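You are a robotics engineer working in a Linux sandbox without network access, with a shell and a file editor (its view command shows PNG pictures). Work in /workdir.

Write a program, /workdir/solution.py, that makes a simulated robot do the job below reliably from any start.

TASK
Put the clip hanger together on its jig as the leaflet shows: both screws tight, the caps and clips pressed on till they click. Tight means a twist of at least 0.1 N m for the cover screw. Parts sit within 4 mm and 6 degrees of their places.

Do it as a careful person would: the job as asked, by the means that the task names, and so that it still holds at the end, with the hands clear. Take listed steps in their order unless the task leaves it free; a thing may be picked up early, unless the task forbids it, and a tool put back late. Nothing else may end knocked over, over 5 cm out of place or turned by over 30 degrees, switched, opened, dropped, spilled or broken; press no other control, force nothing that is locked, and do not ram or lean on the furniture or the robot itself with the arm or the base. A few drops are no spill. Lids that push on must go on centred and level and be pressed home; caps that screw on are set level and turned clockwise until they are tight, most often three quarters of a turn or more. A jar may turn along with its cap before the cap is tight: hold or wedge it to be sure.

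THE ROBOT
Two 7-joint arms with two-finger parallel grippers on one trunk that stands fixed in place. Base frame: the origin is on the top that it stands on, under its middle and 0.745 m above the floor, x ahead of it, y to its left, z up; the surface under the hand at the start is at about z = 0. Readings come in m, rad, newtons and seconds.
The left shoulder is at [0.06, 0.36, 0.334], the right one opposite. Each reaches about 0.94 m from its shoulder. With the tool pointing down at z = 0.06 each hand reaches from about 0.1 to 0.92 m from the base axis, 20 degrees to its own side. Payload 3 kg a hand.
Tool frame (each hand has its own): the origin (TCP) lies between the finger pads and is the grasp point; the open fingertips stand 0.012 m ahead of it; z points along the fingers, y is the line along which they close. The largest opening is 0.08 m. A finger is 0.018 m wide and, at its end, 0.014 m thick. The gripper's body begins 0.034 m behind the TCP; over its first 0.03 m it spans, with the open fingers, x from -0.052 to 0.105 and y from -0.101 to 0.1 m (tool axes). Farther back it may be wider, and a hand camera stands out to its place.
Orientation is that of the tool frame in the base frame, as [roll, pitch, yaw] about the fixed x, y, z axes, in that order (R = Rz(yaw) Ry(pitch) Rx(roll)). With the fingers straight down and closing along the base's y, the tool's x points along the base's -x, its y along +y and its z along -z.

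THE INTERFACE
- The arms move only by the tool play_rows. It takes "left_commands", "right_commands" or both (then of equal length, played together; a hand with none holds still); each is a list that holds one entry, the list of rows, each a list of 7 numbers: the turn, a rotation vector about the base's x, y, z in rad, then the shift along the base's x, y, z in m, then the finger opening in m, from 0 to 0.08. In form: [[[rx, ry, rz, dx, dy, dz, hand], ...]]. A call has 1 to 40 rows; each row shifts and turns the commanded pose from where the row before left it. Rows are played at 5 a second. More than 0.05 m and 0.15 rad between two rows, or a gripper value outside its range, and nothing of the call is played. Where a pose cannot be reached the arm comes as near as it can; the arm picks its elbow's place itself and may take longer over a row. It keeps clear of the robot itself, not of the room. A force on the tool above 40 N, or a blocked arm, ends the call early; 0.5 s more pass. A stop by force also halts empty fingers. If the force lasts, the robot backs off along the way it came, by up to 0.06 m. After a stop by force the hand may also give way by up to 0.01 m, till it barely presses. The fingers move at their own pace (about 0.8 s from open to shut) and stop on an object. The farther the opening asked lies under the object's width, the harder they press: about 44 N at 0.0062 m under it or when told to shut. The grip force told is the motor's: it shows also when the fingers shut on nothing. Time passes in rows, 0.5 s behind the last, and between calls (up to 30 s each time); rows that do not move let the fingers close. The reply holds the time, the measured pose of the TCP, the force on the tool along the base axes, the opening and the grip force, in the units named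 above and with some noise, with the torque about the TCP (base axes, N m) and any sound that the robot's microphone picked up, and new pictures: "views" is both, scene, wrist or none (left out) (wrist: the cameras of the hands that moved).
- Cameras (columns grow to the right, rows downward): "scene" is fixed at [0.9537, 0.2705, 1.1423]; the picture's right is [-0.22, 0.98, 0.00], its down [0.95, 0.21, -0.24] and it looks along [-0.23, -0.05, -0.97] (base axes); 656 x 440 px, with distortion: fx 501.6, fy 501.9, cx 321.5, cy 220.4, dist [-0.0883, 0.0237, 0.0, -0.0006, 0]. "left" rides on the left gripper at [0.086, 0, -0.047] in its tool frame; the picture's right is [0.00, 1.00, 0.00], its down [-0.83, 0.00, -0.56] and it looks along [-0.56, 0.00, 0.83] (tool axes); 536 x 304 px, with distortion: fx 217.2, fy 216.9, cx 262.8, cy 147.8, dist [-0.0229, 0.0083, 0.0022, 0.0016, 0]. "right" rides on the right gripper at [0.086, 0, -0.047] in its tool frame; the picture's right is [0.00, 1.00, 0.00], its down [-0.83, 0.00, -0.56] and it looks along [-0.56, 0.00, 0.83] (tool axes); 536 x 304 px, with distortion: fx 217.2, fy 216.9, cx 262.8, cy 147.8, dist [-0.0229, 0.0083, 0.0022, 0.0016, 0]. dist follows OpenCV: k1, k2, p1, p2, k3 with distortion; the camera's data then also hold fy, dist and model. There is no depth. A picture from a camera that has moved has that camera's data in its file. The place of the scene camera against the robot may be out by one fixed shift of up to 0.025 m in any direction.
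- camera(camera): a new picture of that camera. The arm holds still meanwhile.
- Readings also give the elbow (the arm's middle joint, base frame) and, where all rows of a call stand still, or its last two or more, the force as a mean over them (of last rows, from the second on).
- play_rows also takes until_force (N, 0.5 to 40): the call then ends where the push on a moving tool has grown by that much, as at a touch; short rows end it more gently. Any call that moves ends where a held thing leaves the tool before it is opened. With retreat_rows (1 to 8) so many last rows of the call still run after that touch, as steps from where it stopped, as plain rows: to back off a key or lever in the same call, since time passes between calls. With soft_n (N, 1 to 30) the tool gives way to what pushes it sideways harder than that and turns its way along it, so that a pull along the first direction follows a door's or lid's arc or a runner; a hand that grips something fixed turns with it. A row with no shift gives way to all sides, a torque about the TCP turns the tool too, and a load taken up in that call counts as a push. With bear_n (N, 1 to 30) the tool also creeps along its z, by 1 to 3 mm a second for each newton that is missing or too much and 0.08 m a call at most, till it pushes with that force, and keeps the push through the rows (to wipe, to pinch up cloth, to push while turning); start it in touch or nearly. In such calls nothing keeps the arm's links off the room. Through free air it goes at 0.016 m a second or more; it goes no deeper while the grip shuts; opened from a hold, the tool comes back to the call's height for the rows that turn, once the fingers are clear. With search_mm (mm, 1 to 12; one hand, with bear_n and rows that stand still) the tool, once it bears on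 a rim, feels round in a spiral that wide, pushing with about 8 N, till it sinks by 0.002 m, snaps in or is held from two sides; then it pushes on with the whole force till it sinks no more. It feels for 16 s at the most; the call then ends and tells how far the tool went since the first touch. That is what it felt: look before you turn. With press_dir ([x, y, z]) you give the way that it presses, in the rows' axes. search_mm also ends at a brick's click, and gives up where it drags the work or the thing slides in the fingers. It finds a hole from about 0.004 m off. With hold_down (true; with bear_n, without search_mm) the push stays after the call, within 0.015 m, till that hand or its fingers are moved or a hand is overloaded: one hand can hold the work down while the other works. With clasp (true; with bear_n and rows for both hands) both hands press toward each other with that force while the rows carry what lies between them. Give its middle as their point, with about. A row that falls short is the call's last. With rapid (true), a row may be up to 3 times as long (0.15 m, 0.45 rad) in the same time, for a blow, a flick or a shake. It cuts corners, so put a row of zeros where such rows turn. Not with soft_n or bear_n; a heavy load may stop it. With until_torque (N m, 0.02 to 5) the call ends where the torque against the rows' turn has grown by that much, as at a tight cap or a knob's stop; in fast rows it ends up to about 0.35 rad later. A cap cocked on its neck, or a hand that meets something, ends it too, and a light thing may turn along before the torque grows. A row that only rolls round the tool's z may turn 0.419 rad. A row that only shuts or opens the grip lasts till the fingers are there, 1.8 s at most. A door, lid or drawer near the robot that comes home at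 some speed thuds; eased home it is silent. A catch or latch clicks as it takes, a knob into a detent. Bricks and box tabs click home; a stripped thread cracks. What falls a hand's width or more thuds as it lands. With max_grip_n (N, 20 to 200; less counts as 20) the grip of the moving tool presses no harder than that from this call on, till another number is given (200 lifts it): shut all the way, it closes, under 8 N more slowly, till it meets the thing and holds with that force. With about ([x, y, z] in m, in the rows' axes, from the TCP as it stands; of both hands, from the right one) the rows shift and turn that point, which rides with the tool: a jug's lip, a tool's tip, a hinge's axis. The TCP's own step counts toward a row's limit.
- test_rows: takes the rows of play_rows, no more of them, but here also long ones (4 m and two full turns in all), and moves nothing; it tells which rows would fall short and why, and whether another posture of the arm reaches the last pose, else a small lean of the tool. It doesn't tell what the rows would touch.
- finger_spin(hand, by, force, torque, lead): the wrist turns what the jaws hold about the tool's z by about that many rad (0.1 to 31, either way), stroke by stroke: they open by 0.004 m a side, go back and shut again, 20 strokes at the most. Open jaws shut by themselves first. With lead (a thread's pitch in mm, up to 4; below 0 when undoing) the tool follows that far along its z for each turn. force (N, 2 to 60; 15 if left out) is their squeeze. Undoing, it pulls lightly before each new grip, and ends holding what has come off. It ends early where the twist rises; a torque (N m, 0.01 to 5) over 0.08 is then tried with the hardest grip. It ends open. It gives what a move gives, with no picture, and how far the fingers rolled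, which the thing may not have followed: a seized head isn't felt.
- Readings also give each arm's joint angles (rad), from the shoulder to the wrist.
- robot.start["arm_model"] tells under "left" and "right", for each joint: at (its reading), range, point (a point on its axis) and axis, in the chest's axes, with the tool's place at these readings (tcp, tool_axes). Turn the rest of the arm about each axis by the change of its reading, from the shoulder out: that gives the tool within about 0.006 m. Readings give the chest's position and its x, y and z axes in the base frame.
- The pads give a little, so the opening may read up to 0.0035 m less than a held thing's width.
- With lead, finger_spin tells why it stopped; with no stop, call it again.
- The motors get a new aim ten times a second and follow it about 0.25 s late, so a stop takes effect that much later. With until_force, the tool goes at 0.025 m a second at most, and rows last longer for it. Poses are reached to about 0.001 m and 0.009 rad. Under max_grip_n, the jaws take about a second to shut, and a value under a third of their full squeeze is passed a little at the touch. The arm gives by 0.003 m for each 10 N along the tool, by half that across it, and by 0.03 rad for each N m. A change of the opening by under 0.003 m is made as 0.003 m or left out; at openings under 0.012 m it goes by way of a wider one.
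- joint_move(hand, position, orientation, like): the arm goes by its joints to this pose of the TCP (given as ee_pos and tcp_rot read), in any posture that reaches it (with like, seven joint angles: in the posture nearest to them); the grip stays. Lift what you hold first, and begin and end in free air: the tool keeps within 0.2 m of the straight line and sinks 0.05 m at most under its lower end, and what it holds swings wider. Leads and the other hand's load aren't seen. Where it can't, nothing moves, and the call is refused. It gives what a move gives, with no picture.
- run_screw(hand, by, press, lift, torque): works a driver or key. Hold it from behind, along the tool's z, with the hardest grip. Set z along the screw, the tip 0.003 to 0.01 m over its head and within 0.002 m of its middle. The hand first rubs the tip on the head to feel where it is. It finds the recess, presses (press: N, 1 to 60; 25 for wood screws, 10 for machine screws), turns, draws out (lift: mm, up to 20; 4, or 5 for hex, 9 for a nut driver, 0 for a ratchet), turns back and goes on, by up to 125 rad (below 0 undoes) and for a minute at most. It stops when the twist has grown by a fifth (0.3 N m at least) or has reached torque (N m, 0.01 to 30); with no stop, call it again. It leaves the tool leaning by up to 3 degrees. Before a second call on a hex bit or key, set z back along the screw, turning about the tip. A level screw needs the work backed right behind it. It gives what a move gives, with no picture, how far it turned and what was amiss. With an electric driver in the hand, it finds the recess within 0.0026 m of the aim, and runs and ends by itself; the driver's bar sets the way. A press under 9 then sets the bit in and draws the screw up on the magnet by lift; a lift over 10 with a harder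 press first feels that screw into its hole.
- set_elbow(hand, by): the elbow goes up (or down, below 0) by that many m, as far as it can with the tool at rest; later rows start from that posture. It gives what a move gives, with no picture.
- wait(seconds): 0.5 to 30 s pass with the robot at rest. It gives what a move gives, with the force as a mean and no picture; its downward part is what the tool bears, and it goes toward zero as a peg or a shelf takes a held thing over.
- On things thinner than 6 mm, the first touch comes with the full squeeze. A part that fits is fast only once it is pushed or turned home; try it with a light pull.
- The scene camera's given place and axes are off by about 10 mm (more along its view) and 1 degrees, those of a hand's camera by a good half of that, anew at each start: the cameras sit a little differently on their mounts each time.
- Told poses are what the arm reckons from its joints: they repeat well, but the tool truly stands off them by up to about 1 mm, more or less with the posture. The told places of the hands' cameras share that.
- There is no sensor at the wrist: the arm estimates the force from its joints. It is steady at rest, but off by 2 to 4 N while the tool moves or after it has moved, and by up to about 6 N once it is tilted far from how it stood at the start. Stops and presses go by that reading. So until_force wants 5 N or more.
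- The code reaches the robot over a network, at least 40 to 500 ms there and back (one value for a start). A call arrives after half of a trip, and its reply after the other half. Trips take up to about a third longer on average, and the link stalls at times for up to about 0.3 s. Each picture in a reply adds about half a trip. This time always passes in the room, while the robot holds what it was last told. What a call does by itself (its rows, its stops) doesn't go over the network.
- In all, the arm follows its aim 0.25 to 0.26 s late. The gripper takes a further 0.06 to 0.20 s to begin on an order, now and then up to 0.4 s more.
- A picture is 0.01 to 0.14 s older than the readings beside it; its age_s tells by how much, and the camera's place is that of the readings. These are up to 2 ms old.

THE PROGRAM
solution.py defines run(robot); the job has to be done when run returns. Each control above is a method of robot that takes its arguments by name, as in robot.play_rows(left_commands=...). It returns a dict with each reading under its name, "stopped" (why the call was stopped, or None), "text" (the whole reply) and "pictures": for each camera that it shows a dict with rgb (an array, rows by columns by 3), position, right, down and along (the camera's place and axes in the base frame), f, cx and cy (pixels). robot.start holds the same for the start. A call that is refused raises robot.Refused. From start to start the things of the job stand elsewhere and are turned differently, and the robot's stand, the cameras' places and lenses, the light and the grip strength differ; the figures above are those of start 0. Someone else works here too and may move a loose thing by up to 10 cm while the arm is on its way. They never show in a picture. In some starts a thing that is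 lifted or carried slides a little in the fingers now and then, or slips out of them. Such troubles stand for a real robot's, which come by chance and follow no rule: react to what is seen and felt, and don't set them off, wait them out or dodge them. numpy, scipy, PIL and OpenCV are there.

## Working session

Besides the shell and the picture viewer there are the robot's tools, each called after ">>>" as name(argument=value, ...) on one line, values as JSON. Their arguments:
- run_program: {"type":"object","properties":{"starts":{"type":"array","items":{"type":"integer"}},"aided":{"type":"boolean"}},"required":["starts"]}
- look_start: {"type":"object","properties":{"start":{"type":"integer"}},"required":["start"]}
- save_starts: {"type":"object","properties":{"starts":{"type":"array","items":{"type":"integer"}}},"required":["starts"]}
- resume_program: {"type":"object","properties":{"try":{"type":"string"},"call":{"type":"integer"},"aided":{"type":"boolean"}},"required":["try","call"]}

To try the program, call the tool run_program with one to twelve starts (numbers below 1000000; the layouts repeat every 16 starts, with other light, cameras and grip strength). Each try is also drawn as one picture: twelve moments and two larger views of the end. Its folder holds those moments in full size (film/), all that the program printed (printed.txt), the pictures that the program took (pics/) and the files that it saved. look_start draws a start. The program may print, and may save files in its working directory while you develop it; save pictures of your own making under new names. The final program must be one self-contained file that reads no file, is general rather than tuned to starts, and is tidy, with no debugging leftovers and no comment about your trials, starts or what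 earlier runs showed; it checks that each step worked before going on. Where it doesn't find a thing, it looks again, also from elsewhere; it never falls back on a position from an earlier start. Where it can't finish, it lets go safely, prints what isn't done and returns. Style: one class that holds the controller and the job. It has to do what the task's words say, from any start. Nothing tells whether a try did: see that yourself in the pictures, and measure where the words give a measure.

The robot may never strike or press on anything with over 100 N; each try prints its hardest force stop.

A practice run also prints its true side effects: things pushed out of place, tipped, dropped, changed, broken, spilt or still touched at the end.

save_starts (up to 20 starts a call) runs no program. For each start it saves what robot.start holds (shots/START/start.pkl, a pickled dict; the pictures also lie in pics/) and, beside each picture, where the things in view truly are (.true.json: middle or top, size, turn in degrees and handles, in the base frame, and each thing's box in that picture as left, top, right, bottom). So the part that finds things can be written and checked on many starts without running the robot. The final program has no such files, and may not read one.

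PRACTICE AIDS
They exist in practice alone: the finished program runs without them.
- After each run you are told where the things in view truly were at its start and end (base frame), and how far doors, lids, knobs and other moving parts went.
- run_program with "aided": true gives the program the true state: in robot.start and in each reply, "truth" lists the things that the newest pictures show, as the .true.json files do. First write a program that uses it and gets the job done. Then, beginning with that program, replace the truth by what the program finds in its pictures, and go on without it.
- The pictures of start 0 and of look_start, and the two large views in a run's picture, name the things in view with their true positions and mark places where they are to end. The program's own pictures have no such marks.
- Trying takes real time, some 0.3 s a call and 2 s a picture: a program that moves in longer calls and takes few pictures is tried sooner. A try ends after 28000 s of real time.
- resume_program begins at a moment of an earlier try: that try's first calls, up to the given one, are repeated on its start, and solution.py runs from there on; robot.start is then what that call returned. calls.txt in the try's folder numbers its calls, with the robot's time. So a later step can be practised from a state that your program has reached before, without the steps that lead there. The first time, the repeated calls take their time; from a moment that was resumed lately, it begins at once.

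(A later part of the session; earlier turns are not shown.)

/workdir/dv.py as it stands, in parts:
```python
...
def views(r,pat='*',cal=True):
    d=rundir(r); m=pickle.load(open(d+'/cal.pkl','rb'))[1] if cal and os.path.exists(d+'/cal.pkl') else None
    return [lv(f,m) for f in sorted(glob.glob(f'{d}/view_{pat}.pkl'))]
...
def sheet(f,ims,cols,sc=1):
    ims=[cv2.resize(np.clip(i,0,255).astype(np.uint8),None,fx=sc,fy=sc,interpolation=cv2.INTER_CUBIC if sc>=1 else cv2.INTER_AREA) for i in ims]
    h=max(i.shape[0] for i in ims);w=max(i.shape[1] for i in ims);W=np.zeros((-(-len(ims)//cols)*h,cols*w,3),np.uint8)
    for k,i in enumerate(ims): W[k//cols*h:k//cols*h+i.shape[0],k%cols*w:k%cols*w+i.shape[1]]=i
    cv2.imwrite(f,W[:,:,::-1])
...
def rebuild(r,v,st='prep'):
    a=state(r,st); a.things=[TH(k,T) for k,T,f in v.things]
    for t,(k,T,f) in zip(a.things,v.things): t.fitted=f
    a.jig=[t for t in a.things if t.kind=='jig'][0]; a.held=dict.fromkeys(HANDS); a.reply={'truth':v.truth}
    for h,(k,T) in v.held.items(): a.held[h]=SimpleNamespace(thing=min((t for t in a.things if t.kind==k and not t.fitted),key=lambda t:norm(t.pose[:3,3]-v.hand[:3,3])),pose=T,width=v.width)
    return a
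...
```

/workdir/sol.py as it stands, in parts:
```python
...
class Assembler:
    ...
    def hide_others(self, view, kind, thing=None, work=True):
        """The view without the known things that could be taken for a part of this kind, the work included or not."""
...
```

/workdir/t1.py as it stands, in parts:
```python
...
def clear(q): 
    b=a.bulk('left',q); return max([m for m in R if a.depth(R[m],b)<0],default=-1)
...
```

>>> run_program(starts=[297,313,291,292,293,295,296,298,299,300,301,302], aided=true)

```text
start 297: the program ran to its end; ended at 1349 s after 691 calls; force stops 0; side effects: none; picture: runs/069_start297/film.png
truly, at the start (base frame, m): pinned yoke middle [0.461, -0.384, 0.02], turned 164.0 degrees; brass hook middle [0.294, -0.452, 0.01], turned -35.0 degrees; left hanger arm middle [0.437, -0.232, 0.017], turned 153.0 degrees; right hanger arm middle [0.475, 0.269, 0.017], turned 11.0 degrees; yoke cover middle [0.312, -0.34, 0.021], turned 164.0 degrees; cranked trouser bar middle [0.413, 0.386, 0.008], turned 179.0 degrees; cover screw middle [0.567, -0.337, 0.004], turned -158.0 degrees; domed cap middle [0.54, 0.103, 0.008], turned 58.0 degrees; trouser clip middle [0.47, 0.557, 0.007], turned 165.0 degrees; domed cap middle [0.279, 0.542, 0.008], turned 73.0 degrees; trouser clip middle [0.167, 0.211, 0.007], turned -133.0 degrees; fittings board middle [0.38, -0.401, 0.009], turned 74.0 degrees; leaflet middle [0.194, -0.058, 0.133], turned 90.0 degrees
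truly, at the end (base frame, m): pinned yoke middle [0.415, 0.02, 0.024], turned 90.0 degrees; brass hook middle [0.371, 0.02, 0.023], turned 90.0 degrees; left hanger arm middle [0.444, -0.077, 0.033], turned 90.0 degrees; right hanger arm middle [0.443, 0.116, 0.033], turned 91.0 degrees; yoke cover middle [0.416, 0.02, 0.033], turned -90.0 degrees; cranked trouser bar middle [0.413, 0.386, 0.008], turned 179.0 degrees; cover screw middle [0.374, -0.428, 0.012], turned 42.0 degrees; cover screw middle [0.415, 0.044, 0.032], turned -89.0 degrees; domed cap middle [0.54, 0.103, 0.008], turned 58.0 degrees; trouser clip middle [0.47, 0.557, 0.007], turned 165.0 degrees; domed cap middle [0.279, 0.542, 0.008], turned 73.0 degrees; trouser clip middle [0.167, 0.211, 0.007], turned -133.0 degrees; fittings board middle [0.38, -0.402, 0.009], turned 73.0 degrees; stubby screwdriver middle [0.209, 0.469, 0.052], turned -61.0 degrees; screwdriver stand middle [0.208, 0.471, 0.019], turned 123.0 degrees
Stopped: the screw could not be taken. Not done: left screw, tightening the screws, bar, right cap, left cap, pressing the caps home, right clip, left clip, checking the caps.
['screw1 392/834'] 691 calls 1390s real

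start 313: the program ran to its end; ended at 2077 s after 836 calls; force stops 1, the hardest at 42 N; side effects: none; picture: runs/069_start313/film.png
truly, at the start (base frame, m): pinned yoke middle [0.461, -0.384, 0.02], turned 164.0 degrees; brass hook middle [0.294, -0.452, 0.01], turned -35.0 degrees; left hanger arm middle [0.437, -0.232, 0.017], turned 153.0 degrees; right hanger arm middle [0.475, 0.269, 0.017], turned 11.0 degrees; yoke cover middle [0.312, -0.34, 0.021], turned 164.0 degrees; cranked trouser bar middle [0.413, 0.386, 0.008], turned 179.0 degrees; cover screw middle [0.567, -0.337, 0.004], turned -158.0 degrees; domed cap middle [0.54, 0.103, 0.008], turned 58.0 degrees; trouser clip middle [0.47, 0.557, 0.007], turned 165.0 degrees; domed cap middle [0.279, 0.542, 0.008], turned 73.0 degrees; trouser clip middle [0.167, 0.211, 0.007], turned -133.0 degrees; fittings board middle [0.38, -0.402, 0.009], turned 74.0 degrees
truly, at the end (base frame, m): pinned yoke middle [0.415, 0.02, 0.024], turned 90.0 degrees; brass hook middle [0.37, 0.02, 0.023], turned 90.0 degrees; left hanger arm middle [0.443, -0.076, 0.033], turned 90.0 degrees; right hanger arm middle [0.444, 0.116, 0.033], turned 90.0 degrees; yoke cover middle [0.415, 0.02, 0.033], turned -90.0 degrees; cranked trouser bar middle [0.487, 0.02, 0.038], turned 90.0 degrees; cover screw middle [0.415, -0.004, 0.031], turned -165.0 degrees; cover screw middle [0.415, 0.044, 0.032], turned 177.0 degrees; domed cap middle [0.475, 0.185, 0.05], turned 29.0 degrees; trouser clip middle [0.513, 0.105, 0.039], turned 89.0 degrees; domed cap middle [0.475, -0.146, 0.05], turned -18.0 degrees; trouser clip middle [0.513, -0.065, 0.039], turned 90.0 degrees; fittings board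 middle [0.38, -0.401, 0.009], turned 74.0 degrees; stubby screwdriver middle [0.209, 0.469, 0.052], turned -61.0 degrees; screwdriver stand middle [0.208, 0.471, 0.019], turned 123.0 degrees
The clip hanger is put together.
['secure2 833/2069'] 836 calls 2548s real

start 291: the program ran to its end; ended at 1839 s after 898 calls; force stops 1, the hardest at 40 N; side effects: none; picture: runs/069_start291/film.png
truly, at the start (base frame, m): pinned yoke middle [0.712, -0.198, 0.02], turned 167.0 degrees; brass hook middle [0.576, -0.331, 0.009], turned 143.0 degrees; left hanger arm middle [0.676, -0.074, 0.017], turned 157.0 degrees; right hanger arm middle [0.83, 0.252, 0.017], turned -73.0 degrees; yoke cover middle [0.561, -0.164, 0.021], turned 167.0 degrees; cranked trouser bar middle [0.8, 0.561, 0.008], turned 95.0 degrees; cover screw middle [0.827, -0.008, 0.004], turned -30.0 degrees; cover screw middle [0.771, -0.353, 0.004], turned 156.0 degrees; domed cap middle [0.828, -0.087, 0.008], turned -28.0 degrees; trouser clip middle [0.565, 0.453, 0.007], turned -178.0 degrees; domed cap middle [0.524, 0.508, 0.008], turned -52.0 degrees; trouser clip middle [0.59, 0.6, 0.007], turned 4.0 degrees; fittings board middle [0.633, -0.221, 0.009], turned 77.0 degrees; leaflet middle [0.368, 0.149, 0.133], turned 106.0 degrees; stubby screwdriver middle [0.417, 0.589, 0.052], turned -104.0 degrees; screwdriver stand middle [0.418, 0.591, 0.019], turned 79.0 degrees
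truly, at the end (base frame, m): pinned yoke middle [0.665, 0.17, 0.024], turned 90.0 degrees; brass hook middle [0.621, 0.171, 0.023], turned 89.0 degrees; left hanger arm middle [0.694, 0.074, 0.033], turned 90.0 degrees; right hanger arm middle [0.694, 0.266, 0.033], turned 90.0 degrees; yoke cover middle [0.666, 0.17, 0.033], turned 90.0 degrees; cranked trouser bar middle [0.738, 0.17, 0.038], turned 90.0 degrees; cover screw middle [0.665, 0.146, 0.032], turned 77.0 degrees; cover screw middle [0.665, 0.194, 0.032], turned 137.0 degrees; domed cap middle [0.726, 0.004, 0.05], turned -31.0 degrees; trouser clip middle [0.764, 0.254, 0.039], turned 89.0 degrees; domed cap middle [0.726, 0.336, 0.05], turned -61.0 degrees; trouser clip middle [0.763, 0.085, 0.039], turned 90.0 degrees; stubby screwdriver middle [0.417, 0.589, 0.052], turned -104.0 degrees; screwdriver stand middle [0.418, 0.591, 0.019], turned 79.0 degrees
The clip hanger is put together.
['secure2 896/1833'] 898 calls 2287s real

start 292: the program ran to its end; ended at 2299 s after 938 calls; force stops 0; side effects: none; picture: runs/069_start292/film.png
truly, at the start (base frame, m): pinned yoke middle [0.788, -0.081, 0.012], turned 18.0 degrees; brass hook middle [0.603, -0.342, 0.005], turned -151.0 degrees; left hanger arm middle [0.824, 0.091, 0.017], turned -94.0 degrees; right hanger arm middle [0.723, 0.436, 0.017], turned 14.0 degrees; yoke cover middle [0.585, -0.165, 0.021], turned -180.0 degrees; cranked trouser bar middle [0.65, 0.52, 0.008], turned 180.0 degrees; cover screw middle [0.582, -0.06, 0.004], turned -54.0 degrees; cover screw middle [0.684, -0.159, 0.012], turned -58.0 degrees; domed cap middle [0.687, -0.065, 0.008], turned -89.0 degrees; trouser clip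 middle [0.359, 0.377, 0.007], turned -28.0 degrees; domed cap middle [0.596, 0.418, 0.008], turned 148.0 degrees; trouser clip middle [0.719, 0.703, 0.007], turned 59.0 degrees; leaflet middle [0.308, 0.056, 0.133], turned 88.0 degrees; stubby screwdriver middle [0.667, 0.601, 0.052], turned -65.0 degrees; fittings board middle [0.667, -0.205, 0.009], turned 90.0 degrees; screwdriver stand middle [0.667, 0.603, 0.019], turned 119.0 degrees
truly, at the end (base frame, m): pinned yoke middle [0.665, 0.17, 0.024], turned 90.0 degrees; brass hook middle [0.62, 0.17, 0.023], turned 90.0 degrees; left hanger arm middle [0.693, 0.073, 0.033], turned 90.0 degrees; right hanger arm middle [0.693, 0.266, 0.033], turned 90.0 degrees; yoke cover middle [0.665, 0.17, 0.033], turned 90.0 degrees; cranked trouser bar middle [0.737, 0.17, 0.038], turned 90.0 degrees; cover screw middle [0.665, 0.194, 0.031], turned 150.0 degrees; cover screw middle [0.665, 0.146, 0.032], turned 97.0 degrees; domed cap middle [0.725, 0.004, 0.05], turned -88.0 degrees; trouser clip middle [0.762, 0.085, 0.039], turned 90.0 degrees; domed cap middle [0.725, 0.336, 0.05], turned 151.0 degrees; trouser clip middle [0.762, 0.255, 0.039], turned 89.0 degrees; stubby screwdriver middle [0.667, 0.601, 0.052], turned -65.0 degrees; screwdriver stand middle [0.667, 0.603, 0.019], turned 119.0 degrees
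The clip hanger is put together.
['secure2 936/2289'] 938 calls 2798s real

start 293: the program ran to its end; ended at 1925 s after 996 calls; force stops 0; side effects: none; picture: runs/069_start293/film.png
truly, at the start (base frame, m): pinned yoke middle [0.703, -0.14, 0.02], turned -178.0 degrees; brass hook middle [0.744, -0.347, 0.005], turned 142.0 degrees; left hanger arm middle [0.797, 0.039, 0.017], turned 70.0 degrees; right hanger arm middle [0.735, 0.406, 0.017], turned 14.0 degrees; yoke cover middle [0.548, -0.145, 0.021], turned -178.0 degrees; cranked trouser bar middle [0.65, 0.519, 0.008], turned 180.0 degrees; cover screw middle [0.835, -0.176, 0.004], turned -62.0 degrees; cover screw middle [0.744, -0.258, 0.004], turned -106.0 degrees; trouser clip middle [0.748, 0.63, 0.007], turned -72.0 degrees; domed cap middle [0.467, 0.296, 0.008], turned -38.0 degrees; trouser clip middle [0.59, 0.629, 0.007], turned -63.0 degrees; fittings board middle [0.632, -0.183, 0.009], turned 92.0 degrees; stubby screwdriver middle [0.452, 0.591, 0.052], turned -85.0 degrees; leaflet middle [0.311, 0.223, 0.133], turned 90.0 degrees; screwdriver stand middle [0.452, 0.593, 0.019], turned 98.0 degrees
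truly, at the end (base frame, m): pinned yoke middle [0.665, 0.17, 0.024], turned -90.0 degrees; brass hook middle [0.62, 0.171, 0.023], turned 89.0 degrees; left hanger arm middle [0.694, 0.073, 0.033], turned 90.0 degrees; right hanger arm middle [0.694, 0.266, 0.033], turned 90.0 degrees; yoke cover middle [0.665, 0.169, 0.033], turned 90.0 degrees; cranked trouser bar middle [0.738, 0.169, 0.038], turned 90.0 degrees; cover screw middle [0.665, 0.194, 0.032], turned 72.0 degrees; cover screw middle [0.665, 0.146, 0.032], turned -139.0 degrees; domed cap middle [0.726, 0.004, 0.05], turned -171.0 degrees; trouser clip middle [0.764, 0.254, 0.039], turned 90.0 degrees; domed cap middle [0.726, 0.336, 0.05], turned 144.0 degrees; trouser clip middle [0.763, 0.084, 0.039], turned 90.0 degrees; stubby screwdriver middle [0.452, 0.591, 0.052], turned -86.0 degrees; screwdriver stand middle [0.452, 0.593, 0.019], turned 98.0 degrees
The clip hanger is put together.
['secure2 994/1917'] 996 calls 2381s real

start 295: the program ran to its end; ended at 1817 s after 890 calls; force stops 0; side effects: none; picture: runs/069_start295/film.png
truly, at the start (base frame, m): pinned yoke middle [0.707, -0.36, 0.012], turned -149.0 degrees; brass hook middle [0.438, -0.097, 0.005], turned -159.0 degrees; left hanger arm middle [0.676, -0.073, 0.017], turned 158.0 degrees; right hanger arm middle [0.72, 0.417, 0.017], turned 27.0 degrees; yoke cover middle [0.574, -0.145, 0.021], turned 177.0 degrees; cranked trouser bar middle [0.655, 0.53, 0.008], turned -179.0 degrees; cover screw middle [0.839, -0.152, 0.004], turned 103.0 degrees; cover screw middle [0.843, 0.003, 0.004], turned -34.0 degrees; domed cap middle [0.526, 0.014, 0.008], turned 72.0 degrees; trouser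 clip middle [0.731, 0.628, 0.007], turned 31.0 degrees; domed cap middle [0.826, 0.202, 0.008], turned -17.0 degrees; trouser clip middle [0.567, 0.424, 0.007], turned -46.0 degrees; stubby screwdriver middle [0.618, 0.616, 0.052], turned -129.0 degrees; fittings board middle [0.654, -0.189, 0.009], turned 87.0 degrees; screwdriver stand middle [0.62, 0.618, 0.019], turned 54.0 degrees; leaflet middle [0.307, 0.201, 0.133], turned 92.0 degrees
truly, at the end (base frame, m): pinned yoke middle [0.665, 0.17, 0.024], turned -90.0 degrees; brass hook middle [0.62, 0.171, 0.023], turned 89.0 degrees; left hanger arm middle [0.693, 0.073, 0.033], turned 90.0 degrees; right hanger arm middle [0.694, 0.266, 0.033], turned 90.0 degrees; yoke cover middle [0.665, 0.17, 0.032], turned -90.0 degrees; cranked trouser bar middle [0.737, 0.17, 0.038], turned 90.0 degrees; cover screw middle [0.665, 0.194, 0.031], turned 121.0 degrees; cover screw middle [0.665, 0.146, 0.032], turned 35.0 degrees; domed cap middle [0.726, 0.336, 0.05], turned 72.0 degrees; trouser clip middle [0.762, 0.085, 0.039], turned 90.0 degrees; domed cap middle [0.725, 0.004, 0.05], turned -50.0 degrees; trouser clip middle [0.763, 0.255, 0.039], turned 90.0 degrees; stubby screwdriver middle [0.618, 0.616, 0.052], turned -130.0 degrees; screwdriver stand middle [0.62, 0.618, 0.019], turned 54.0 degrees
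The clip hanger is put together.
['secure2 888/1810'] 890 calls 2304s real

start 296: the program ran to its end; ended at 1927 s after 914 calls; force stops 1, the hardest at 40 N; side effects: none; picture: runs/069_start296/film.png
truly, at the start (base frame, m): pinned yoke middle [0.797, -0.156, 0.02], turned -101.0 degrees; brass hook middle [0.482, -0.006, 0.005], turned -177.0 degrees; left hanger arm middle [0.802, 0.041, 0.017], turned 62.0 degrees; right hanger arm middle [0.701, 0.416, 0.017], turned 27.0 degrees; yoke cover middle [0.585, -0.165, 0.021], turned -180.0 degrees; cranked trouser bar middle [0.65, 0.52, 0.008], turned 180.0 degrees; cover screw middle [0.734, -0.303, 0.004], turned 90.0 degrees; cover screw middle [0.555, -0.077, 0.004], turned 15.0 degrees; domed cap middle [0.627, -0.328, 0.008], turned 13.0 degrees; trouser clip middle [0.683, 0.6, 0.007], turned 132.0 degrees; domed cap middle [0.437, 0.387, 0.008], turned -28.0 degrees; trouser clip middle [0.559, 0.69, 0.007], turned 47.0 degrees; fittings board middle [0.668, -0.205, 0.009], turned 90.0 degrees; stubby screwdriver middle [0.478, 0.603, 0.052], turned -91.0 degrees; screwdriver stand middle [0.479, 0.605, 0.019], turned 92.0 degrees; leaflet middle [0.298, 0.218, 0.133], turned 87.0 degrees
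truly, at the end (base frame, m): pinned yoke middle [0.665, 0.17, 0.024], turned -90.0 degrees; brass hook middle [0.621, 0.17, 0.023], turned 90.0 degrees; left hanger arm middle [0.693, 0.074, 0.033], turned 90.0 degrees; right hanger arm middle [0.694, 0.267, 0.033], turned 90.0 degrees; yoke cover middle [0.665, 0.17, 0.033], turned 90.0 degrees; cranked trouser bar middle [0.737, 0.17, 0.038], turned 90.0 degrees; cover screw middle [0.665, 0.146, 0.032], turned 66.0 degrees; cover screw middle [0.665, 0.194, 0.031], turned 32.0 degrees; domed cap middle [0.725, 0.337, 0.05], turned -165.0 degrees; trouser clip middle [0.762, 0.085, 0.039], turned 90.0 degrees; domed cap middle [0.725, 0.004, 0.05], turned 122.0 degrees; trouser clip middle [0.763, 0.255, 0.039], turned 90.0 degrees; stubby screwdriver middle [0.479, 0.603, 0.052], turned -92.0 degrees; screwdriver stand middle [0.479, 0.605, 0.019], turned 92.0 degrees
The clip hanger is put together.
['secure2 912/1920'] 914 calls 2321s real

start 298: the program ran to its end; ended at 1883 s after 898 calls; force stops 1, the hardest at 41 N; side effects: none; picture: runs/069_start298/film.png
truly, at the start (base frame, m): pinned yoke middle [0.658, -0.159, 0.02], turned 176.0 degrees; brass hook middle [0.524, -0.315, 0.005], turned 103.0 degrees; left hanger arm middle [0.808, 0.026, 0.017], turned 69.0 degrees; right hanger arm middle [0.683, 0.427, 0.017], turned 178.0 degrees; yoke cover middle [0.503, -0.149, 0.021], turned 176.0 degrees; cranked trouser bar middle [0.645, 0.518, 0.008], turned -179.0 degrees; cover screw middle [0.797, -0.215, 0.004], turned 6.0 degrees; cover screw middle [0.523, -0.213, 0.012], turned -106.0 degrees; domed cap middle [0.496, 0.203, 0.008], turned 111.0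 degrees; trouser clip middle [0.777, 0.592, 0.007], turned -82.0 degrees; domed cap middle [0.562, 0.415, 0.008], turned 52.0 degrees; trouser clip middle [0.495, 0.299, 0.007], turned -174.0 degrees; stubby screwdriver middle [0.524, 0.632, 0.052], turned -62.0 degrees; screwdriver stand middle [0.523, 0.634, 0.019], turned 121.0 degrees; fittings board middle [0.583, -0.194, 0.009], turned 86.0 degrees; leaflet middle [0.304, 0.168, 0.133], turned 90.0 degrees
truly, at the end (base frame, m): pinned yoke middle [0.665, 0.17, 0.024], turned 90.0 degrees; brass hook middle [0.62, 0.17, 0.023], turned 90.0 degrees; left hanger arm middle [0.694, 0.073, 0.033], turned 90.0 degrees; right hanger arm middle [0.693, 0.266, 0.033], turned 90.0 degrees; yoke cover middle [0.665, 0.169, 0.032], turned -90.0 degrees; cranked trouser bar middle [0.737, 0.169, 0.038], turned 90.0 degrees; cover screw middle [0.665, 0.146, 0.031], turned 13.0 degrees; cover screw middle [0.665, 0.194, 0.031], turned 130.0 degrees; domed cap middle [0.725, 0.336, 0.05], turned 112.0 degrees; trouser clip middle [0.763, 0.084, 0.039], turned 90.0 degrees; domed cap middle [0.725, 0.004, 0.05], turned 26.0 degrees; trouser clip middle [0.762, 0.254, 0.039], turned 89.0 degrees; stubby screwdriver middle [0.524, 0.632, 0.052], turned -63.0 degrees; screwdriver stand middle [0.523, 0.634, 0.019], turned 121.0 degrees
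The clip hanger is put together.
['secure2 896/1875'] 898 calls 2420s real

start 299: the program ran to its end; ended at 2199 s after 936 calls; force stops 1, the hardest at 40 N; side effects: none; picture: runs/069_start299/film.png
truly, at the start (base frame, m): pinned yoke middle [0.76, -0.114, 0.019], turned 10.0 degrees; brass hook middle [0.734, -0.346, 0.005], turned 129.0 degrees; left hanger arm middle [0.848, 0.026, 0.017], turned -117.0 degrees; right hanger arm middle [0.745, 0.401, 0.017], turned 15.0 degrees; yoke cover middle [0.612, -0.15, 0.021], turned -179.0 degrees; cranked trouser bar middle [0.65, 0.544, 0.008], turned 179.0 degrees; cover screw middle [0.466, -0.246, 0.004], turned 80.0 degrees; cover screw middle [0.449, -0.086, 0.004], turned 36.0 degrees; domed cap middle [0.465, -0.046, 0.008], turned 2.0 degrees; trouser clip middle [0.816, 0.269, 0.007], turned 14.0 degrees; domed cap middle [0.468, 0.265, 0.008], turned -175.0 degrees; trouser clip middle [0.794, 0.6, 0.007], turned 83.0 degrees; leaflet middle [0.302, 0.179, 0.133], turned 95.0 degrees; fittings board middle [0.695, -0.189, 0.009], turned 91.0 degrees; stubby screwdriver middle [0.64, 0.639, 0.052], turned -97.0 degrees
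truly, at the end (base frame, m): pinned yoke middle [0.665, 0.17, 0.024], turned -90.0 degrees; brass hook middle [0.62, 0.171, 0.023], turned 89.0 degrees; left hanger arm middle [0.693, 0.073, 0.033], turned 90.0 degrees; right hanger arm middle [0.694, 0.266, 0.033], turned 89.0 degrees; yoke cover middle [0.665, 0.17, 0.032], turned 90.0 degrees; cranked trouser bar middle [0.738, 0.169, 0.038], turned 90.0 degrees; cover screw middle [0.665, 0.146, 0.031], turned 73.0 degrees; cover screw middle [0.665, 0.194, 0.031], turned 145.0 degrees; domed cap middle [0.725, 0.004, 0.05], turned -58.0 degrees; trouser clip middle [0.764, 0.254, 0.039], turned 90.0 degrees; domed cap middle [0.726, 0.335, 0.05], turned 34.0 degrees; trouser clip middle [0.763, 0.084, 0.039], turned 90.0 degrees; stubby screwdriver middle [0.64, 0.639, 0.052], turned -97.0 degrees; screwdriver stand middle [0.64, 0.641, 0.019], turned 87.0 degrees
The clip hanger is put together.
['secure2 934/2191'] 936 calls 2734s real

start 300: the program ran to its end; ended at 2358 s after 1047 calls; force stops 0; side effects: none; picture: runs/069_start300/film.png
truly, at the start (base frame, m): pinned yoke middle [0.74, -0.165, 0.02], turned 180.0 degrees; brass hook middle [0.603, -0.331, 0.005], turned -121.0 degrees; left hanger arm middle [0.682, -0.075, 0.017], turned 161.0 degrees; right hanger arm middle [0.618, 0.432, 0.017], turned 179.0 degrees; yoke cover middle [0.585, -0.165, 0.021], turned -180.0 degrees; cranked trouser bar middle [0.635, 0.535, 0.008], turned 179.0 degrees; cover screw middle [0.817, -0.092, 0.004], turned 2.0 degrees; cover screw middle [0.641, -0.203, 0.012], turned -4.0 degrees; domed cap middle [0.471, 0.225, 0.008], turned -8.0 degrees; trouser clip middle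 [0.807, 0.67, 0.007], turned 56.0 degrees; domed cap middle [0.489, 0.367, 0.008], turned -178.0 degrees; trouser clip middle [0.82, 0.304, 0.007], turned 126.0 degrees; stubby screwdriver middle [0.627, 0.619, 0.052], turned -116.0 degrees; leaflet middle [0.319, 0.205, 0.133], turned 87.0 degrees; screwdriver stand middle [0.629, 0.621, 0.019], turned 68.0 degrees; fittings board middle [0.667, -0.205, 0.009], turned 90.0 degrees
truly, at the end (base frame, m): pinned yoke middle [0.665, 0.17, 0.024], turned -90.0 degrees; brass hook middle [0.62, 0.17, 0.023], turned 91.0 degrees; left hanger arm middle [0.694, 0.073, 0.033], turned 90.0 degrees; right hanger arm middle [0.694, 0.266, 0.033], turned 90.0 degrees; yoke cover middle [0.665, 0.17, 0.032], turned 90.0 degrees; cranked trouser bar middle [0.737, 0.17, 0.038], turned 90.0 degrees; cover screw middle [0.665, 0.146, 0.031], turned 105.0 degrees; cover screw middle [0.665, 0.194, 0.031], turned -137.0 degrees; domed cap middle [0.726, 0.004, 0.05], turned -62.0 degrees; trouser clip middle [0.763, 0.085, 0.039], turned 90.0 degrees; domed cap middle [0.725, 0.336, 0.05], turned 3.0 degrees; trouser clip middle [0.763, 0.255, 0.039], turned 90.0 degrees; stubby screwdriver middle [0.627, 0.619, 0.052], turned -116.0 degrees; screwdriver stand middle [0.629, 0.621, 0.019], turned 68.0 degrees
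The clip hanger is put together.
['secure2 1045/2349'] 1047 calls 2801s real

start 301: the program ran to its end; ended at 1760 s after 878 calls; force stops 1, the hardest at 41 N; side effects: none; picture: runs/069_start301/film.png
truly, at the start (base frame, m): pinned yoke middle [0.834, -0.1, 0.012], turned -81.0 degrees; brass hook middle [0.679, -0.353, 0.005], turned 138.0 degrees; left hanger arm middle [0.628, -0.083, 0.017], turned 139.0 degrees; right hanger arm middle [0.818, 0.314, 0.017], turned 92.0 degrees; yoke cover middle [0.585, -0.165, 0.021], turned -180.0 degrees; cranked trouser bar middle [0.531, 0.521, 0.008], turned 176.0 degrees; cover screw middle [0.858, -0.227, 0.004], turned 48.0 degrees; cover screw middle [0.823, 0.146, 0.004], turned 113.0 degrees; domed cap middle [0.467, 0.07, 0.008], turned -127.0 degrees; trouser clip middle [0.763, 0.575, 0.007], turned 49.0 degrees; domed cap middle [0.45, 0.162, 0.008], turned -21.0 degrees; trouser clip middle [0.672, 0.672, 0.007], turned 24.0 degrees; fittings board middle [0.667, -0.205, 0.009], turned 90.0 degrees; leaflet middle [0.305, 0.227, 0.133], turned 93.0 degrees; stubby screwdriver middle [0.566, 0.637, 0.052], turned -89.0 degrees; screwdriver stand middle [0.566, 0.64, 0.019], turned 95.0 degrees
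truly, at the end (base frame, m): pinned yoke middle [0.665, 0.17, 0.024], turned -90.0 degrees; brass hook middle [0.62, 0.17, 0.023], turned 90.0 degrees; left hanger arm middle [0.694, 0.074, 0.033], turned 90.0 degrees; right hanger arm middle [0.694, 0.266, 0.033], turned 90.0 degrees; yoke cover middle [0.665, 0.17, 0.033], turned 90.0 degrees; cranked trouser bar middle [0.738, 0.169, 0.038], turned 90.0 degrees; cover screw middle [0.665, 0.146, 0.032], turned 33.0 degrees; cover screw middle [0.665, 0.194, 0.032], turned 53.0 degrees; domed cap middle [0.726, 0.004, 0.05], turned 173.0 degrees; trouser clip middle [0.764, 0.084, 0.039], turned 90.0 degrees; domed cap middle [0.726, 0.336, 0.05], turned 157.0 degrees; trouser clip middle [0.764, 0.254, 0.039], turned 89.0 degrees; stubby screwdriver middle [0.566, 0.637, 0.052], turned -89.0 degrees; screwdriver stand middle [0.566, 0.64, 0.019], turned 95.0 degrees
The clip hanger is put together.
['secure2 877/1754'] 878 calls 2238s real

start 302: the program ran to its end; ended at 1899 s after 848 calls; force stops 0; side effects: none; picture: runs/069_start302/film.png
truly, at the start (base frame, m): pinned yoke middle [0.488, -0.074, 0.012], turned -53.0 degrees; brass hook middle [0.543, -0.318, 0.011], turned 77.0 degrees; left hanger arm middle [0.681, -0.075, 0.017], turned 158.0 degrees; right hanger arm middle [0.749, 0.389, 0.017], turned 7.0 degrees; yoke cover middle [0.517, -0.21, 0.021], turned -174.0 degrees; cranked trouser bar middle [0.623, 0.517, 0.008], turned 178.0 degrees; cover screw middle [0.843, -0.164, 0.004], turned -53.0 degrees; cover screw middle [0.803, 0.089, 0.004], turned -24.0 degrees; domed cap middle [0.485, 0.134, 0.008], turned -78.0 degrees; trouser clip middle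 [0.508, 0.407, 0.007], turned -151.0 degrees; domed cap middle [0.746, 0.576, 0.008], turned -50.0 degrees; trouser clip middle [0.625, 0.649, 0.007], turned 55.0 degrees; stubby screwdriver middle [0.435, 0.601, 0.052], turned -104.0 degrees; leaflet middle [0.311, 0.253, 0.133], turned 84.0 degrees; screwdriver stand middle [0.436, 0.603, 0.019], turned 80.0 degrees; fittings board middle [0.604, -0.24, 0.009], turned 96.0 degrees
truly, at the end (base frame, m): pinned yoke middle [0.665, 0.17, 0.024], turned 90.0 degrees; brass hook middle [0.62, 0.17, 0.023], turned 89.0 degrees; left hanger arm middle [0.694, 0.073, 0.033], turned 90.0 degrees; right hanger arm middle [0.694, 0.266, 0.033], turned 90.0 degrees; yoke cover middle [0.665, 0.17, 0.032], turned 90.0 degrees; cranked trouser bar middle [0.738, 0.17, 0.038], turned 90.0 degrees; cover screw middle [0.665, 0.146, 0.031], turned 48.0 degrees; cover screw middle [0.665, 0.194, 0.031], turned 43.0 degrees; domed cap middle [0.725, 0.335, 0.05], turned -108.0 degrees; trouser clip middle [0.763, 0.255, 0.039], turned 90.0 degrees; domed cap middle [0.726, 0.004, 0.05], turned -80.0 degrees; trouser clip middle [0.763, 0.085, 0.039], turned 90.0 degrees; stubby screwdriver middle [0.435, 0.601, 0.052], turned -104.0 degrees; screwdriver stand middle [0.436, 0.603, 0.019], turned 80.0 degrees; fittings board middle [0.604, -0.24, 0.009], turned 96.0 degrees
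The clip hanger is put together.
['secure2 846/1890'] 848 calls 2404s real
```

```bash
cd /workdir; W=900 python3 an.py 69; grep -n "STEP screw2" runs/069_start297/log.txt; grep -A400 "STEP screw2" runs/069_start297/log.txt | grep -v "^   #\|^  fit\|^  spot" | head -50 | cut -c1-220
```

```text
291 898 |yoke@135 f |hook@185 f |right@223 |lefta@254 |cover@289 f v3 ~0 |s1@344 f v5 ~-1 |s2@451 f |tight@552 |bar@603 |cap11@628 v5 ~-1 snap16. |cap22@657 f v4 ~-0 snap18. |secur1@706 |clip11@764 snap15. |clip22@810 snap12. |secur2@842
292 938 |yoke@131 f |hook@176 f |right@219 |lefta@250 f |cover@294 |s1@324 f f |s2@451 f |tight@556 |bar@611 f |cap11@662 snap32. |cap22@694 snap29. |secur1@734 |clip11@789 snap20. |clip22@829 f v2 snap24. |secur2@883
293 996 |yoke@126 SLIP@134 f |hook@187 f |right@223 |lefta@251 f v13 ~1 |cover@297 |s1@327 f |s2@431 f v6 ~-1 |tight@538 |bar@589 SLIP@621 |cap11@656 f v5 ~-0 snap32. |cap22@724 f v5 ~-0 snap12. |secur1@778 |clip11@834 nopick@846 v3 ~3 ~3 snap21. |clip22@894 SLIP@903 snap18. |secur2@941
295 890 |yoke@129 f |hook@175 f |right@237 v19 ~0 |lefta@266 |cover@300 |s1@331 f v-2 |s2@440 f |tight@534 |bar@579 |cap11@634 v5 ~-1 snap20. nocheck@666 |cap22@666 v5 ~-0 snap23. |secur1@701 |clip11@755 v2 snap15. |clip22@790 snap24. |secur2@835
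296 914 |yoke@122 f |hook@165 f |right@221 |lefta@247 f |cover@294 |s1@324 |s2@393 SLIP@410 unseen@421 again f |tight@530 |bar@575 |cap11@614 f snap-2. v2 |cap22@663 f snap26. |secur1@728 |clip11@782 v2 snap15. |clip22@818 snap18. |secur2@858
297 691 |yoke@137 |hook@162 f |right@212 |lefta@245 |cover@273 f |s1@325 |s2@392 nopick@422 nopick@458 unseen@490 again unseen@508 again unseen@526 survey again unseen@602 again unseen@620 survey again
298 898 |yoke@131 f |hook@182 f v11 ~0 |right@222 f |lefta@257 f |cover@304 |s1@337 f |s2@437 f |tight@530 |bar@576 |cap11@616 v4 ~-0 snap23. |cap22@649 v4 ~-0 snap24. |secur1@687 |clip11@742 v9 ~1 snap28. |clip22@796 snap18. |secur2@841
299 936 |yoke@123 f SLIP@156 |hook@190 SLIP@202 f v12 ~0 |right@241 SLIP@256 |lefta@282 f |cover@338 |s1@365 f |s2@458 v7 ~-1 |tight@527 |bar@573 f |cap11@631 snap17. |cap22@675 f v5 ~-0 snap23. |secur1@741 |clip11@796 v2 ~2 snap17. |clip22@833 snap22. |secur2@876
300 1047 |yoke@129 f |hook@174 f |right@235 |lefta@261 |cover@297 |s1@325 f v6 ~-1 norun_down@404 f f v2 |s2@503 f |tight@602 |bar@652 SLIP@671 f |cap11@737 snap14. |cap22@770 f v4 ~-1 snap22. |secur1@829 |clip11@880 f snap15. |clip22@936 f snap16. |secur2@992
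301 878 |yoke@127 f |hook@170 f |right@207 f |lefta@248 |cover@282 |s1@309 f |s2@391 f |tight@489 |bar@538 |cap11@570 f v4 ~-1 snap20. |cap22@635 f snap15. |secur1@691 |clip11@746 snap20. |clip22@791 snap14. |secur2@824
302 848 |yoke@131 |hook@168 f |right@208 |lefta@236 |cover@271 |s1@298 f |s2@385 f |tight@486 |bar@536 v-2 |cap11@577 v5 ~-0 snap23. |cap22@612 snap25. |secur1@645 |clip11@702 snap19. |clip22@746 snap29. |secur2@792
313 836 |yoke@130 |hook@158 f |right@207 v19 ~-1 |lefta@237 |cover@268 f |s1@317 v3 ~0 |s2@388 |tight@461 |bar@519 |cap11@548 v4 ~-0 snap16. |cap22@577 f v4 ~-1 snap14. |secur1@632 |clip11@681 snap21. |clip22@718 MEET@732 f snap14. |secur2@784
687:STEP screw2
STEP screw2
seek [v69 v70] screw [401.9 202.8  16.3] 60 screw(394.7 202.8 14.2 y0.0 t74.0) True -> (315.7 197.8 2.2 y0.0 t74.0) 
measure screw(394.7 202.8 14.2 y0.0 t74.0) (315.7 197.8 2.2 y0.0 t74.0) [v69 v70] -> [0.48 (328.7 204.6 13.0 y-51.0 t29.0)] err [-84.1 157.8 -12.4] yaw 0.0 tilt 0
measure screw(394.7 202.8 14.2 y0.0 t74.0) (394.7 202.8 14.2 y0.0 t74.0) [v69 v70] -> [0.54 (397.8 192.2 1.0 y96.0 t29.0)] err [-17.6 151.8 -24.4] yaw 0.0 tilt 0
inspect left screw(397.8 192.2 1.0 y96.0 t29.0) -> [v69 v70] 
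seek [v71 v72] screw [397.4 195.8   7.6] 60 screw(397.8 192.2 1.0 y96.0 t29.0) True -> (320.2 198.8 14.2 y0.0 t74.0) 
measure screw(397.8 192.2 1.0 y96.0 t29.0) (320.2 198.8 14.2 y0.0 t74.0) [v71 v72] -> [0.41 (325.0 192.6 1.0 y48.0 t29.0)] err [-87.6 151.3 -24.4] yaw 0.0 tilt 0
measure screw(397.8 192.2 1.0 y96.0 t29.0) (397.8 192.2 1.0 y96.0 t29.0) [v71 v72] -> [0.49 (398.8 195.5 13.0 y141.0 t29.0)] err [-19.1 153.8 -12.4] yaw 0.0 tilt 0
inspect left screw(398.8 195.5 13.0 y141.0 t29.0) -> [v71 v72] 
measure screw(398.8 195.5 13.0 y141.0 t29.0) (398.8 195.5 13.0 y141.0 t29.0) [v73] -> [0.56 (397.4 193.5 13.0 y12.0 t29.0)] err [-14.1 150.3 -12.4] yaw 0.0 tilt 0
measure screw(398.8 195.5 13.0 y141.0 t29.0) (398.8 195.5 13.0 y141.0 t29.0) [v71 v72 v73] -> [0.37 (391.9 207.4 14.2 y-51.0 t74.0)] err [-18.6 157.8 -15.7] yaw 0.0 tilt 0
pick left screw(391.9 207.4 14.2 y-51.0 t74.0) {spot=(-1.6 0.0 11.1 y0.0 t29.0) pose=(-7.4 0.0 21.6 y0.0 t29.0) opening=25.00 cost=0.57} [v71 v72] -> False 
seek [v74 v75] screw [396.4 201.8  16.3] 60 screw(391.9 207.4 14.2 y-51.0 t74.0) True -> (316.2 197.8 2.2 y0.0 t74.0) 
measure screw(391.9 207.4 14.2 y-51.0 t74.0) (316.2 197.8 2.2 y0.0 t74.0) [v74 v75] -> [0.50 (327.6 203.6 13.0 y-39.0 t29.0)] err [-84.6 157.3 -12.4] yaw -0.0 tilt 0
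measure screw(391.9 207.4 14.2 y-51.0 t74.0) (391.9 207.4 14.2 y-51.0 t74.0) [v74 v75] -> [0.57 (399.6 192.3 1.0 y108.0 t29.0)] err [-16.6 151.8 -24.4] yaw 0.0 tilt 0
inspect left screw(399.6 192.3 1.0 y108.0 t29.0) -> [v74 v75] 
seek [v76 v77] screw [398.4 195.8   7.6] 60 screw(399.6 192.3 1.0 y108.0 t29.0) True -> (320.2 198.8 14.2 y0.0 t74.0) 
measure screw(399.6 192.3 1.0 y108.0 t29.0) (320.2 198.8 14.2 y0.0 t74.0) [v76 v77] -> [0.47 (328.0 203.4 13.0 y-36.0 t29.0)] err [-84.1 157.3 -12.4] yaw -0.0 tilt 0
measure screw(399.6 192.3 1.0 y108.0 t29.0) (399.6 192.3 1.0 y108.0 t29.0) [v76 v77] -> [0.46 (399.4 195.7 13.0 y144.0 t29.0)] err [-18.6 153.8 -12.4] yaw 0.0 tilt 0
inspect left screw(328.0 203.4 13.0 y-36.0 t29.0) -> [v76 v77] 
measure screw(328.0 203.4 13.0 y-36.0 t29.0) (328.0 203.4 13.0 y-36.0 t29.0) [v78] -> [0.54 (331.2 197.1 13.0 y27.0 t29.0)] err [-80.6 154.8 -12.4] yaw 0.0 tilt 0
measure screw(328.0 203.4 13.0 y-36.0 t29.0) (328.0 203.4 13.0 y-36.0 t29.0) [v76 v77 v78] -> [0.45 (335.2 192.0 14.2 y126.0 t74.0)] err [-84.1 153.8 -15.7] yaw 0.0 tilt 0
pick left screw(335.2 192.0 14.2 y126.0 t74.0) {spot=(3.9 0.0 7.4 y-150.0 t74.0) pose=(-10.0 0.8 12.9 y-159.8 t49.1) opening=28.00 cost=5.57} [v76 v77] -> False 
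seek [v79 v80] screw [330.9 197.8  16.3] 60 screw(335.2 192.0 14.2 y126.0 t74.0) True -> (390.7 199.8 14.2 y0.0 t74.0) 
measure screw(335.2 192.0 14.2 y126.0 t74.0) (390.7 199.8 14.2 y0.0 t74.0) [v79 v80] -> [0.42 (391.5 191.7 14.2 y66.0 t74.0)] err [-20.6 154.3 -15.7] yaw 0.0 tilt 0
measure screw(335.2 192.0 14.2 y126.0 t74.0) (335.2 192.0 14.2 y126.0 t74.0) [v79 v80] -> [0.50 (329.0 193.2 1.0 y99.0 t29.0)] err [-86.6 152.8 -24.4] yaw 0.0 tilt 0
inspect left screw(329.0 193.2 1.0 y99.0 t29.0) -> [v79 v80] 
seek [v81 v82] screw [328.4 196.8   7.6] 60 screw(329.0 193.2 1.0 y99.0 t29.0) True -> (390.2 200.8 14.2 y0.0 t74.0) 
measure screw(329.0 193.2 1.0 y99.0 t29.0) (390.2 200.8 14.2 y0.0 t74.0) [v81 v82] -> [0.44 (391.7 191.9 14.2 y72.0 t74.0)] err [-21.1 154.8 -15.7] yaw 0.0 tilt 0
measure screw(329.0 193.2 1.0 y99.0 t29.0) (329.0 193.2 1.0 y99.0 t29.0) [v81 v82] -> [0.46 (330.7 191.7 1.0 y102.0 t29.0)] err [-85.1 151.3 -24.4] yaw 0.0 tilt 0
seek [v81 v82] screw [328.4 196.8   7.6] 60 screw(329.0 193.2 1.0 y99.0 t29.0) False -> (390.2 200.8 14.2 y0.0 t74.0) 
measure screw(329.0 193.2 1.0 y99.0 t29.0) (390.2 200.8 14.2 y0.0 t74.0) [v81 v82] -> [0.44 (391.7 191.9 14.2 y72.0 t74.0)] err [-21.1 154.8 -15.7] yaw 0.0 tilt 0
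measure screw(329.0 193.2 1.0 y99.0 t29.0) (329.0 193.2 1.0 y99.0 t29.0) [v81 v82] -> [0.46 (330.7 191.7 1.0 y102.0 t29.0)] err [-85.1 151.3 -24.4] yaw 0.0 tilt 0
inspect left screw(329.0 193.2 1.0 y99.0 t29.0) -> [] 
seek [v83] screw [328.4 196.8   7.6] 200 screw(329.0 193.2 1.0 y99.0 t29.0) -> (391.2 197.8 14.2 y0.0 t74.0) 
find_again left screw(391.2 197.8 14.2 y0.0 t74.0) -> None 
seek [v84 v85] screw [398.4 197.8  16.3] 60 screw(391.2 197.8 14.2 y0.0 t74.0) True -> (313.2 199.8 2.2 y0.0 t74.0) 
measure screw(391.2 197.8 14.2 y0.0 t74.0) (313.2 199.8 2.2 y0.0 t74.0) [v84 v85] -> [0.35 (323.3 197.5 1.0 y-3.0 t29.0)] err [-88.1 153.3 -24.4] yaw -0.0 tilt 0
measure screw(391.2 197.8 14.2 y0.0 t74.0) (391.2 197.8 14.2 y0.0 t74.0) [v84 v85] -> [0.44 (397.3 202.9 13.0 y-87.0 t29.0)] err [-17.6 155.3 -12.4] yaw 0.0 tilt 0
seek [v84 v85] screw [398.4 197.8  16.3] 60 screw(391.2 197.8 14.2 y0.0 t74.0) False -> (313.2 199.8 2.2 y0.0 t74.0) 
measure screw(391.2 197.8 14.2 y0.0 t74.0) (313.2 199.8 2.2 y0.0 t74.0) [v84 v85] -> [0.35 (323.3 197.5 1.0 y-3.0 t29.0)] err [-88.1 153.3 -24.4] yaw -0.0 tilt 0
measure screw(391.2 197.8 14.2 y0.0 t74.0) (391.2 197.8 14.2 y0.0 t74.0) [v84 v85] -> [0.44 (397.3 202.9 13.0 y-87.0 t29.0)] err [-17.6 155.3 -12.4] yaw 0.0 tilt 0
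inspect left screw(391.2 197.8 14.2 y0.0 t74.0) -> [] 
seek [v86] screw [398.4 197.8  16.3] 200 screw(391.2 197.8 14.2 y0.0 t74.0) -> (317.2 197.8 14.2 y0.0 t74.0) 
find_again left screw(317.2 197.8 14.2 y0.0 t74.0) -> None 
seek [v87 v88] screw [324.4 197.8  16.3] 60 screw(317.2 197.8 14.2 y0.0 t74.0) True -> (390.2 195.8 14.2 y0.0 t74.0) 
measure screw(317.2 197.8 14.2 y0.0 t74.0) (390.2 195.8 14.2 y0.0 t74.0) [v87 v88] -> [0.41 (395.9 194.4 13.0 y-162.0 t29.0)] err [-22.6 149.3 -12.4] yaw -0.0 tilt 0
measure screw(317.2 197.8 14.2 y0.0 t74.0) (317.2 197.8 14.2 y0.0 t74.0) [v87 v88] -> [0.43 (323.1 201.8 1.0 y-24.0 t29.0)] err [-88.6 156.3 -24.4] yaw 0.0 tilt 0
seek [v87 v88] screw [324.4 197.8  16.3] 60 screw(317.2 197.8 14.2 y0.0 t74.0) False -> (390.2 195.8 14.2 y0.0 t74.0) 
measure screw(317.2 197.8 14.2 y0.0 t74.0) (390.2 195.8 14.2 y0.0 t74.0) [v87 v88] -> [0.41 (395.9 194.4 13.0 y-162.0 t29.0)] err [-22.6 149.3 -12.4] yaw -0.0 tilt 0
```

```bash
cd /workdir; grep -n "spot screw" runs/069_start297/log.txt | head -24 | cut -c1-120; grep -n "^seek.*screw \[41" runs/069_start297/log.txt | cut -c1-20,60-200; ls runs/069_start297 | grep view | tr '\n' ' ' | cut -c1-1500; cat > t6.py <<'E'
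from dv import *
vs=views('69_297','069*')+views('69_297','070*')
ims=[]
for v in vs:
    a=rebuild('69_297',v); m=a.hide_others(v,'screw',[t for t in a.things if t.kind=='screw' and not t.fitted][0])
    ims+=[v.raw,v.raw*(0.4+0.6*m.clear[...,None])]
sheet('v/a.png',ims,2,1.3)
E
python3 t6.py
```

```text
30:  spot screwdriver 0.21 (500.8 -128.9 0.0 y0.0 t0.0)
31:  spot screwdriver 0.82 (209.9 473.3 0.0 y0.0 t0.0)
32:  spot screwdriver 0.39 (203.0 458.3 0.0 y0.0 t0.0)
33:  spot screwdriver 0.21 (397.3 -521.9 0.0 y0.0 t0.0)
34:  spot screwdriver 0.22 (53.0 51.9 0.0 y0.0 t0.0)
114:  spot screwdriver 0.21 (507.2 -138.9 0.0 y0.0 t0.0)
115:  spot screwdriver 0.91 (207.3 472.4 0.0 y0.0 t0.0)
116:  spot screwdriver 0.46 (205.5 475.0 0.0 y0.0 t0.0)
117:  spot screwdriver 0.21 (401.1 -271.8 0.0 y0.0 t0.0)
118:  spot screwdriver 0.22 (52.7 51.5 0.0 y0.0 t0.0)
198:  spot screw 1.04 (562.5 -339.6 2.2 y0.0 t74.0)
199:  spot screw 1.04 (562.5 -339.6 2.2 y0.0 t74.0)
201:  spot screw 0.98 (390.7 191.8 2.2 y0.0 t74.0)
202:  spot screw 1.00 (394.7 202.8 14.2 y0.0 t74.0)
601:  spot screw 1.28 (562.5 -339.6 4.5 y0.0 t74.0)
602:  spot screw 1.29 (562.5 -339.6 2.2 y0.0 t74.0)
700:  spot screw 1.12 (319.7 198.8 16.5 y0.0 t74.0)
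701:  spot screw 1.12 (315.7 197.8 2.2 y0.0 t74.0)
702:  spot screw 1.10 (319.7 198.8 14.2 y0.0 t74.0)
719:  spot screw 0.98 (316.2 196.8 3.3 y0.0 t74.0)
720:  spot screw 0.97 (316.2 197.8 2.2 y0.0 t74.0)
721:  spot screw 1.00 (320.2 198.8 14.2 y0.0 t74.0)
751:  spot screw 1.00 (320.2 198.8 16.5 y0.0 t74.0)
752:  spot screw 1.04 (316.2 197.8 2.2 y0.0 t74.0)
200:seek [v23 v24 v2-> (562.5 -339.6 2.2 y0.0 t74.0) 
203:seek [v23 v24 v2-> (394.7 202.8 14.2 y0.0 t74.0) 
984:seek [v91 v92 v9-> (394.2 202.5 14.2 y0.0 t74.0) 
1147:seek [v112 v1131] 620 -> (394.9 201.7 14.2 y0.0 t74.0) 
view_001_findjig.pkl view_002_findjig.pkl view_003_findjig.pkl view_004_findjig.pkl view_005_prepare.pkl view_006_prepare.pkl view_007_prepare.pkl view_008_prepare.pkl view_009_calibrate.pkl view_010_calibrate.pkl view_011_calibrate.pkl view_012_calibrate.pkl view_013_calibrate.pkl view_014_calibrate.pkl view_015_calibrate.pkl view_016_calibrate.pkl view_017_calibrate.pkl view_018_calibrate.pkl view_019_calibrate.pkl view_020_calibrate.pkl view_021_calibrate.pkl view_022_calibrate.pkl view_023_survey.pkl view_024_survey.pkl view_025_survey.pkl view_026_survey.pkl view_027_survey.pkl view_028_survey.pkl view_029_survey.pkl view_030_survey.pkl view_031_survey.pkl view_032_survey.pkl view_033_survey.pkl view_034_survey.pkl view_035_inspect.pkl view_036_pick.pkl view_037_aimat.pkl view_038_aimat.pkl view_039_review.pkl view_040_inspect.pkl view_041_pick.pkl view_042_inspect.pkl view_043_pick.pkl view_044_aimat.pkl view_045_aimat.pkl view_046_review.pkl view_047_inspect.pkl view_048_pick.pkl view_049_aimat.pkl view_050_aimat.pkl view_051_review.pkl view_052_inspect.pkl view_053_pick.pkl view_054_aimat.pkl view_055_aimat.pkl view_056_review.pkl view_057_inspect.pkl view_058_pick.pkl view_059_inspect.pkl view_060_pick.pkl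 view_061_aimat.pkl view_062_aimat.pkl view_063_review.pkl view_064_inspect.pkl view_065_inspect.pkl view_066_pick.pkl view_067_aimat.pkl view_068_aimat.pkl view_069_inspect.pkl view_070_inspect.pkl view_071_inspect.pkl view_072_inspect.pkl view_073_pick.pkl view_07
```

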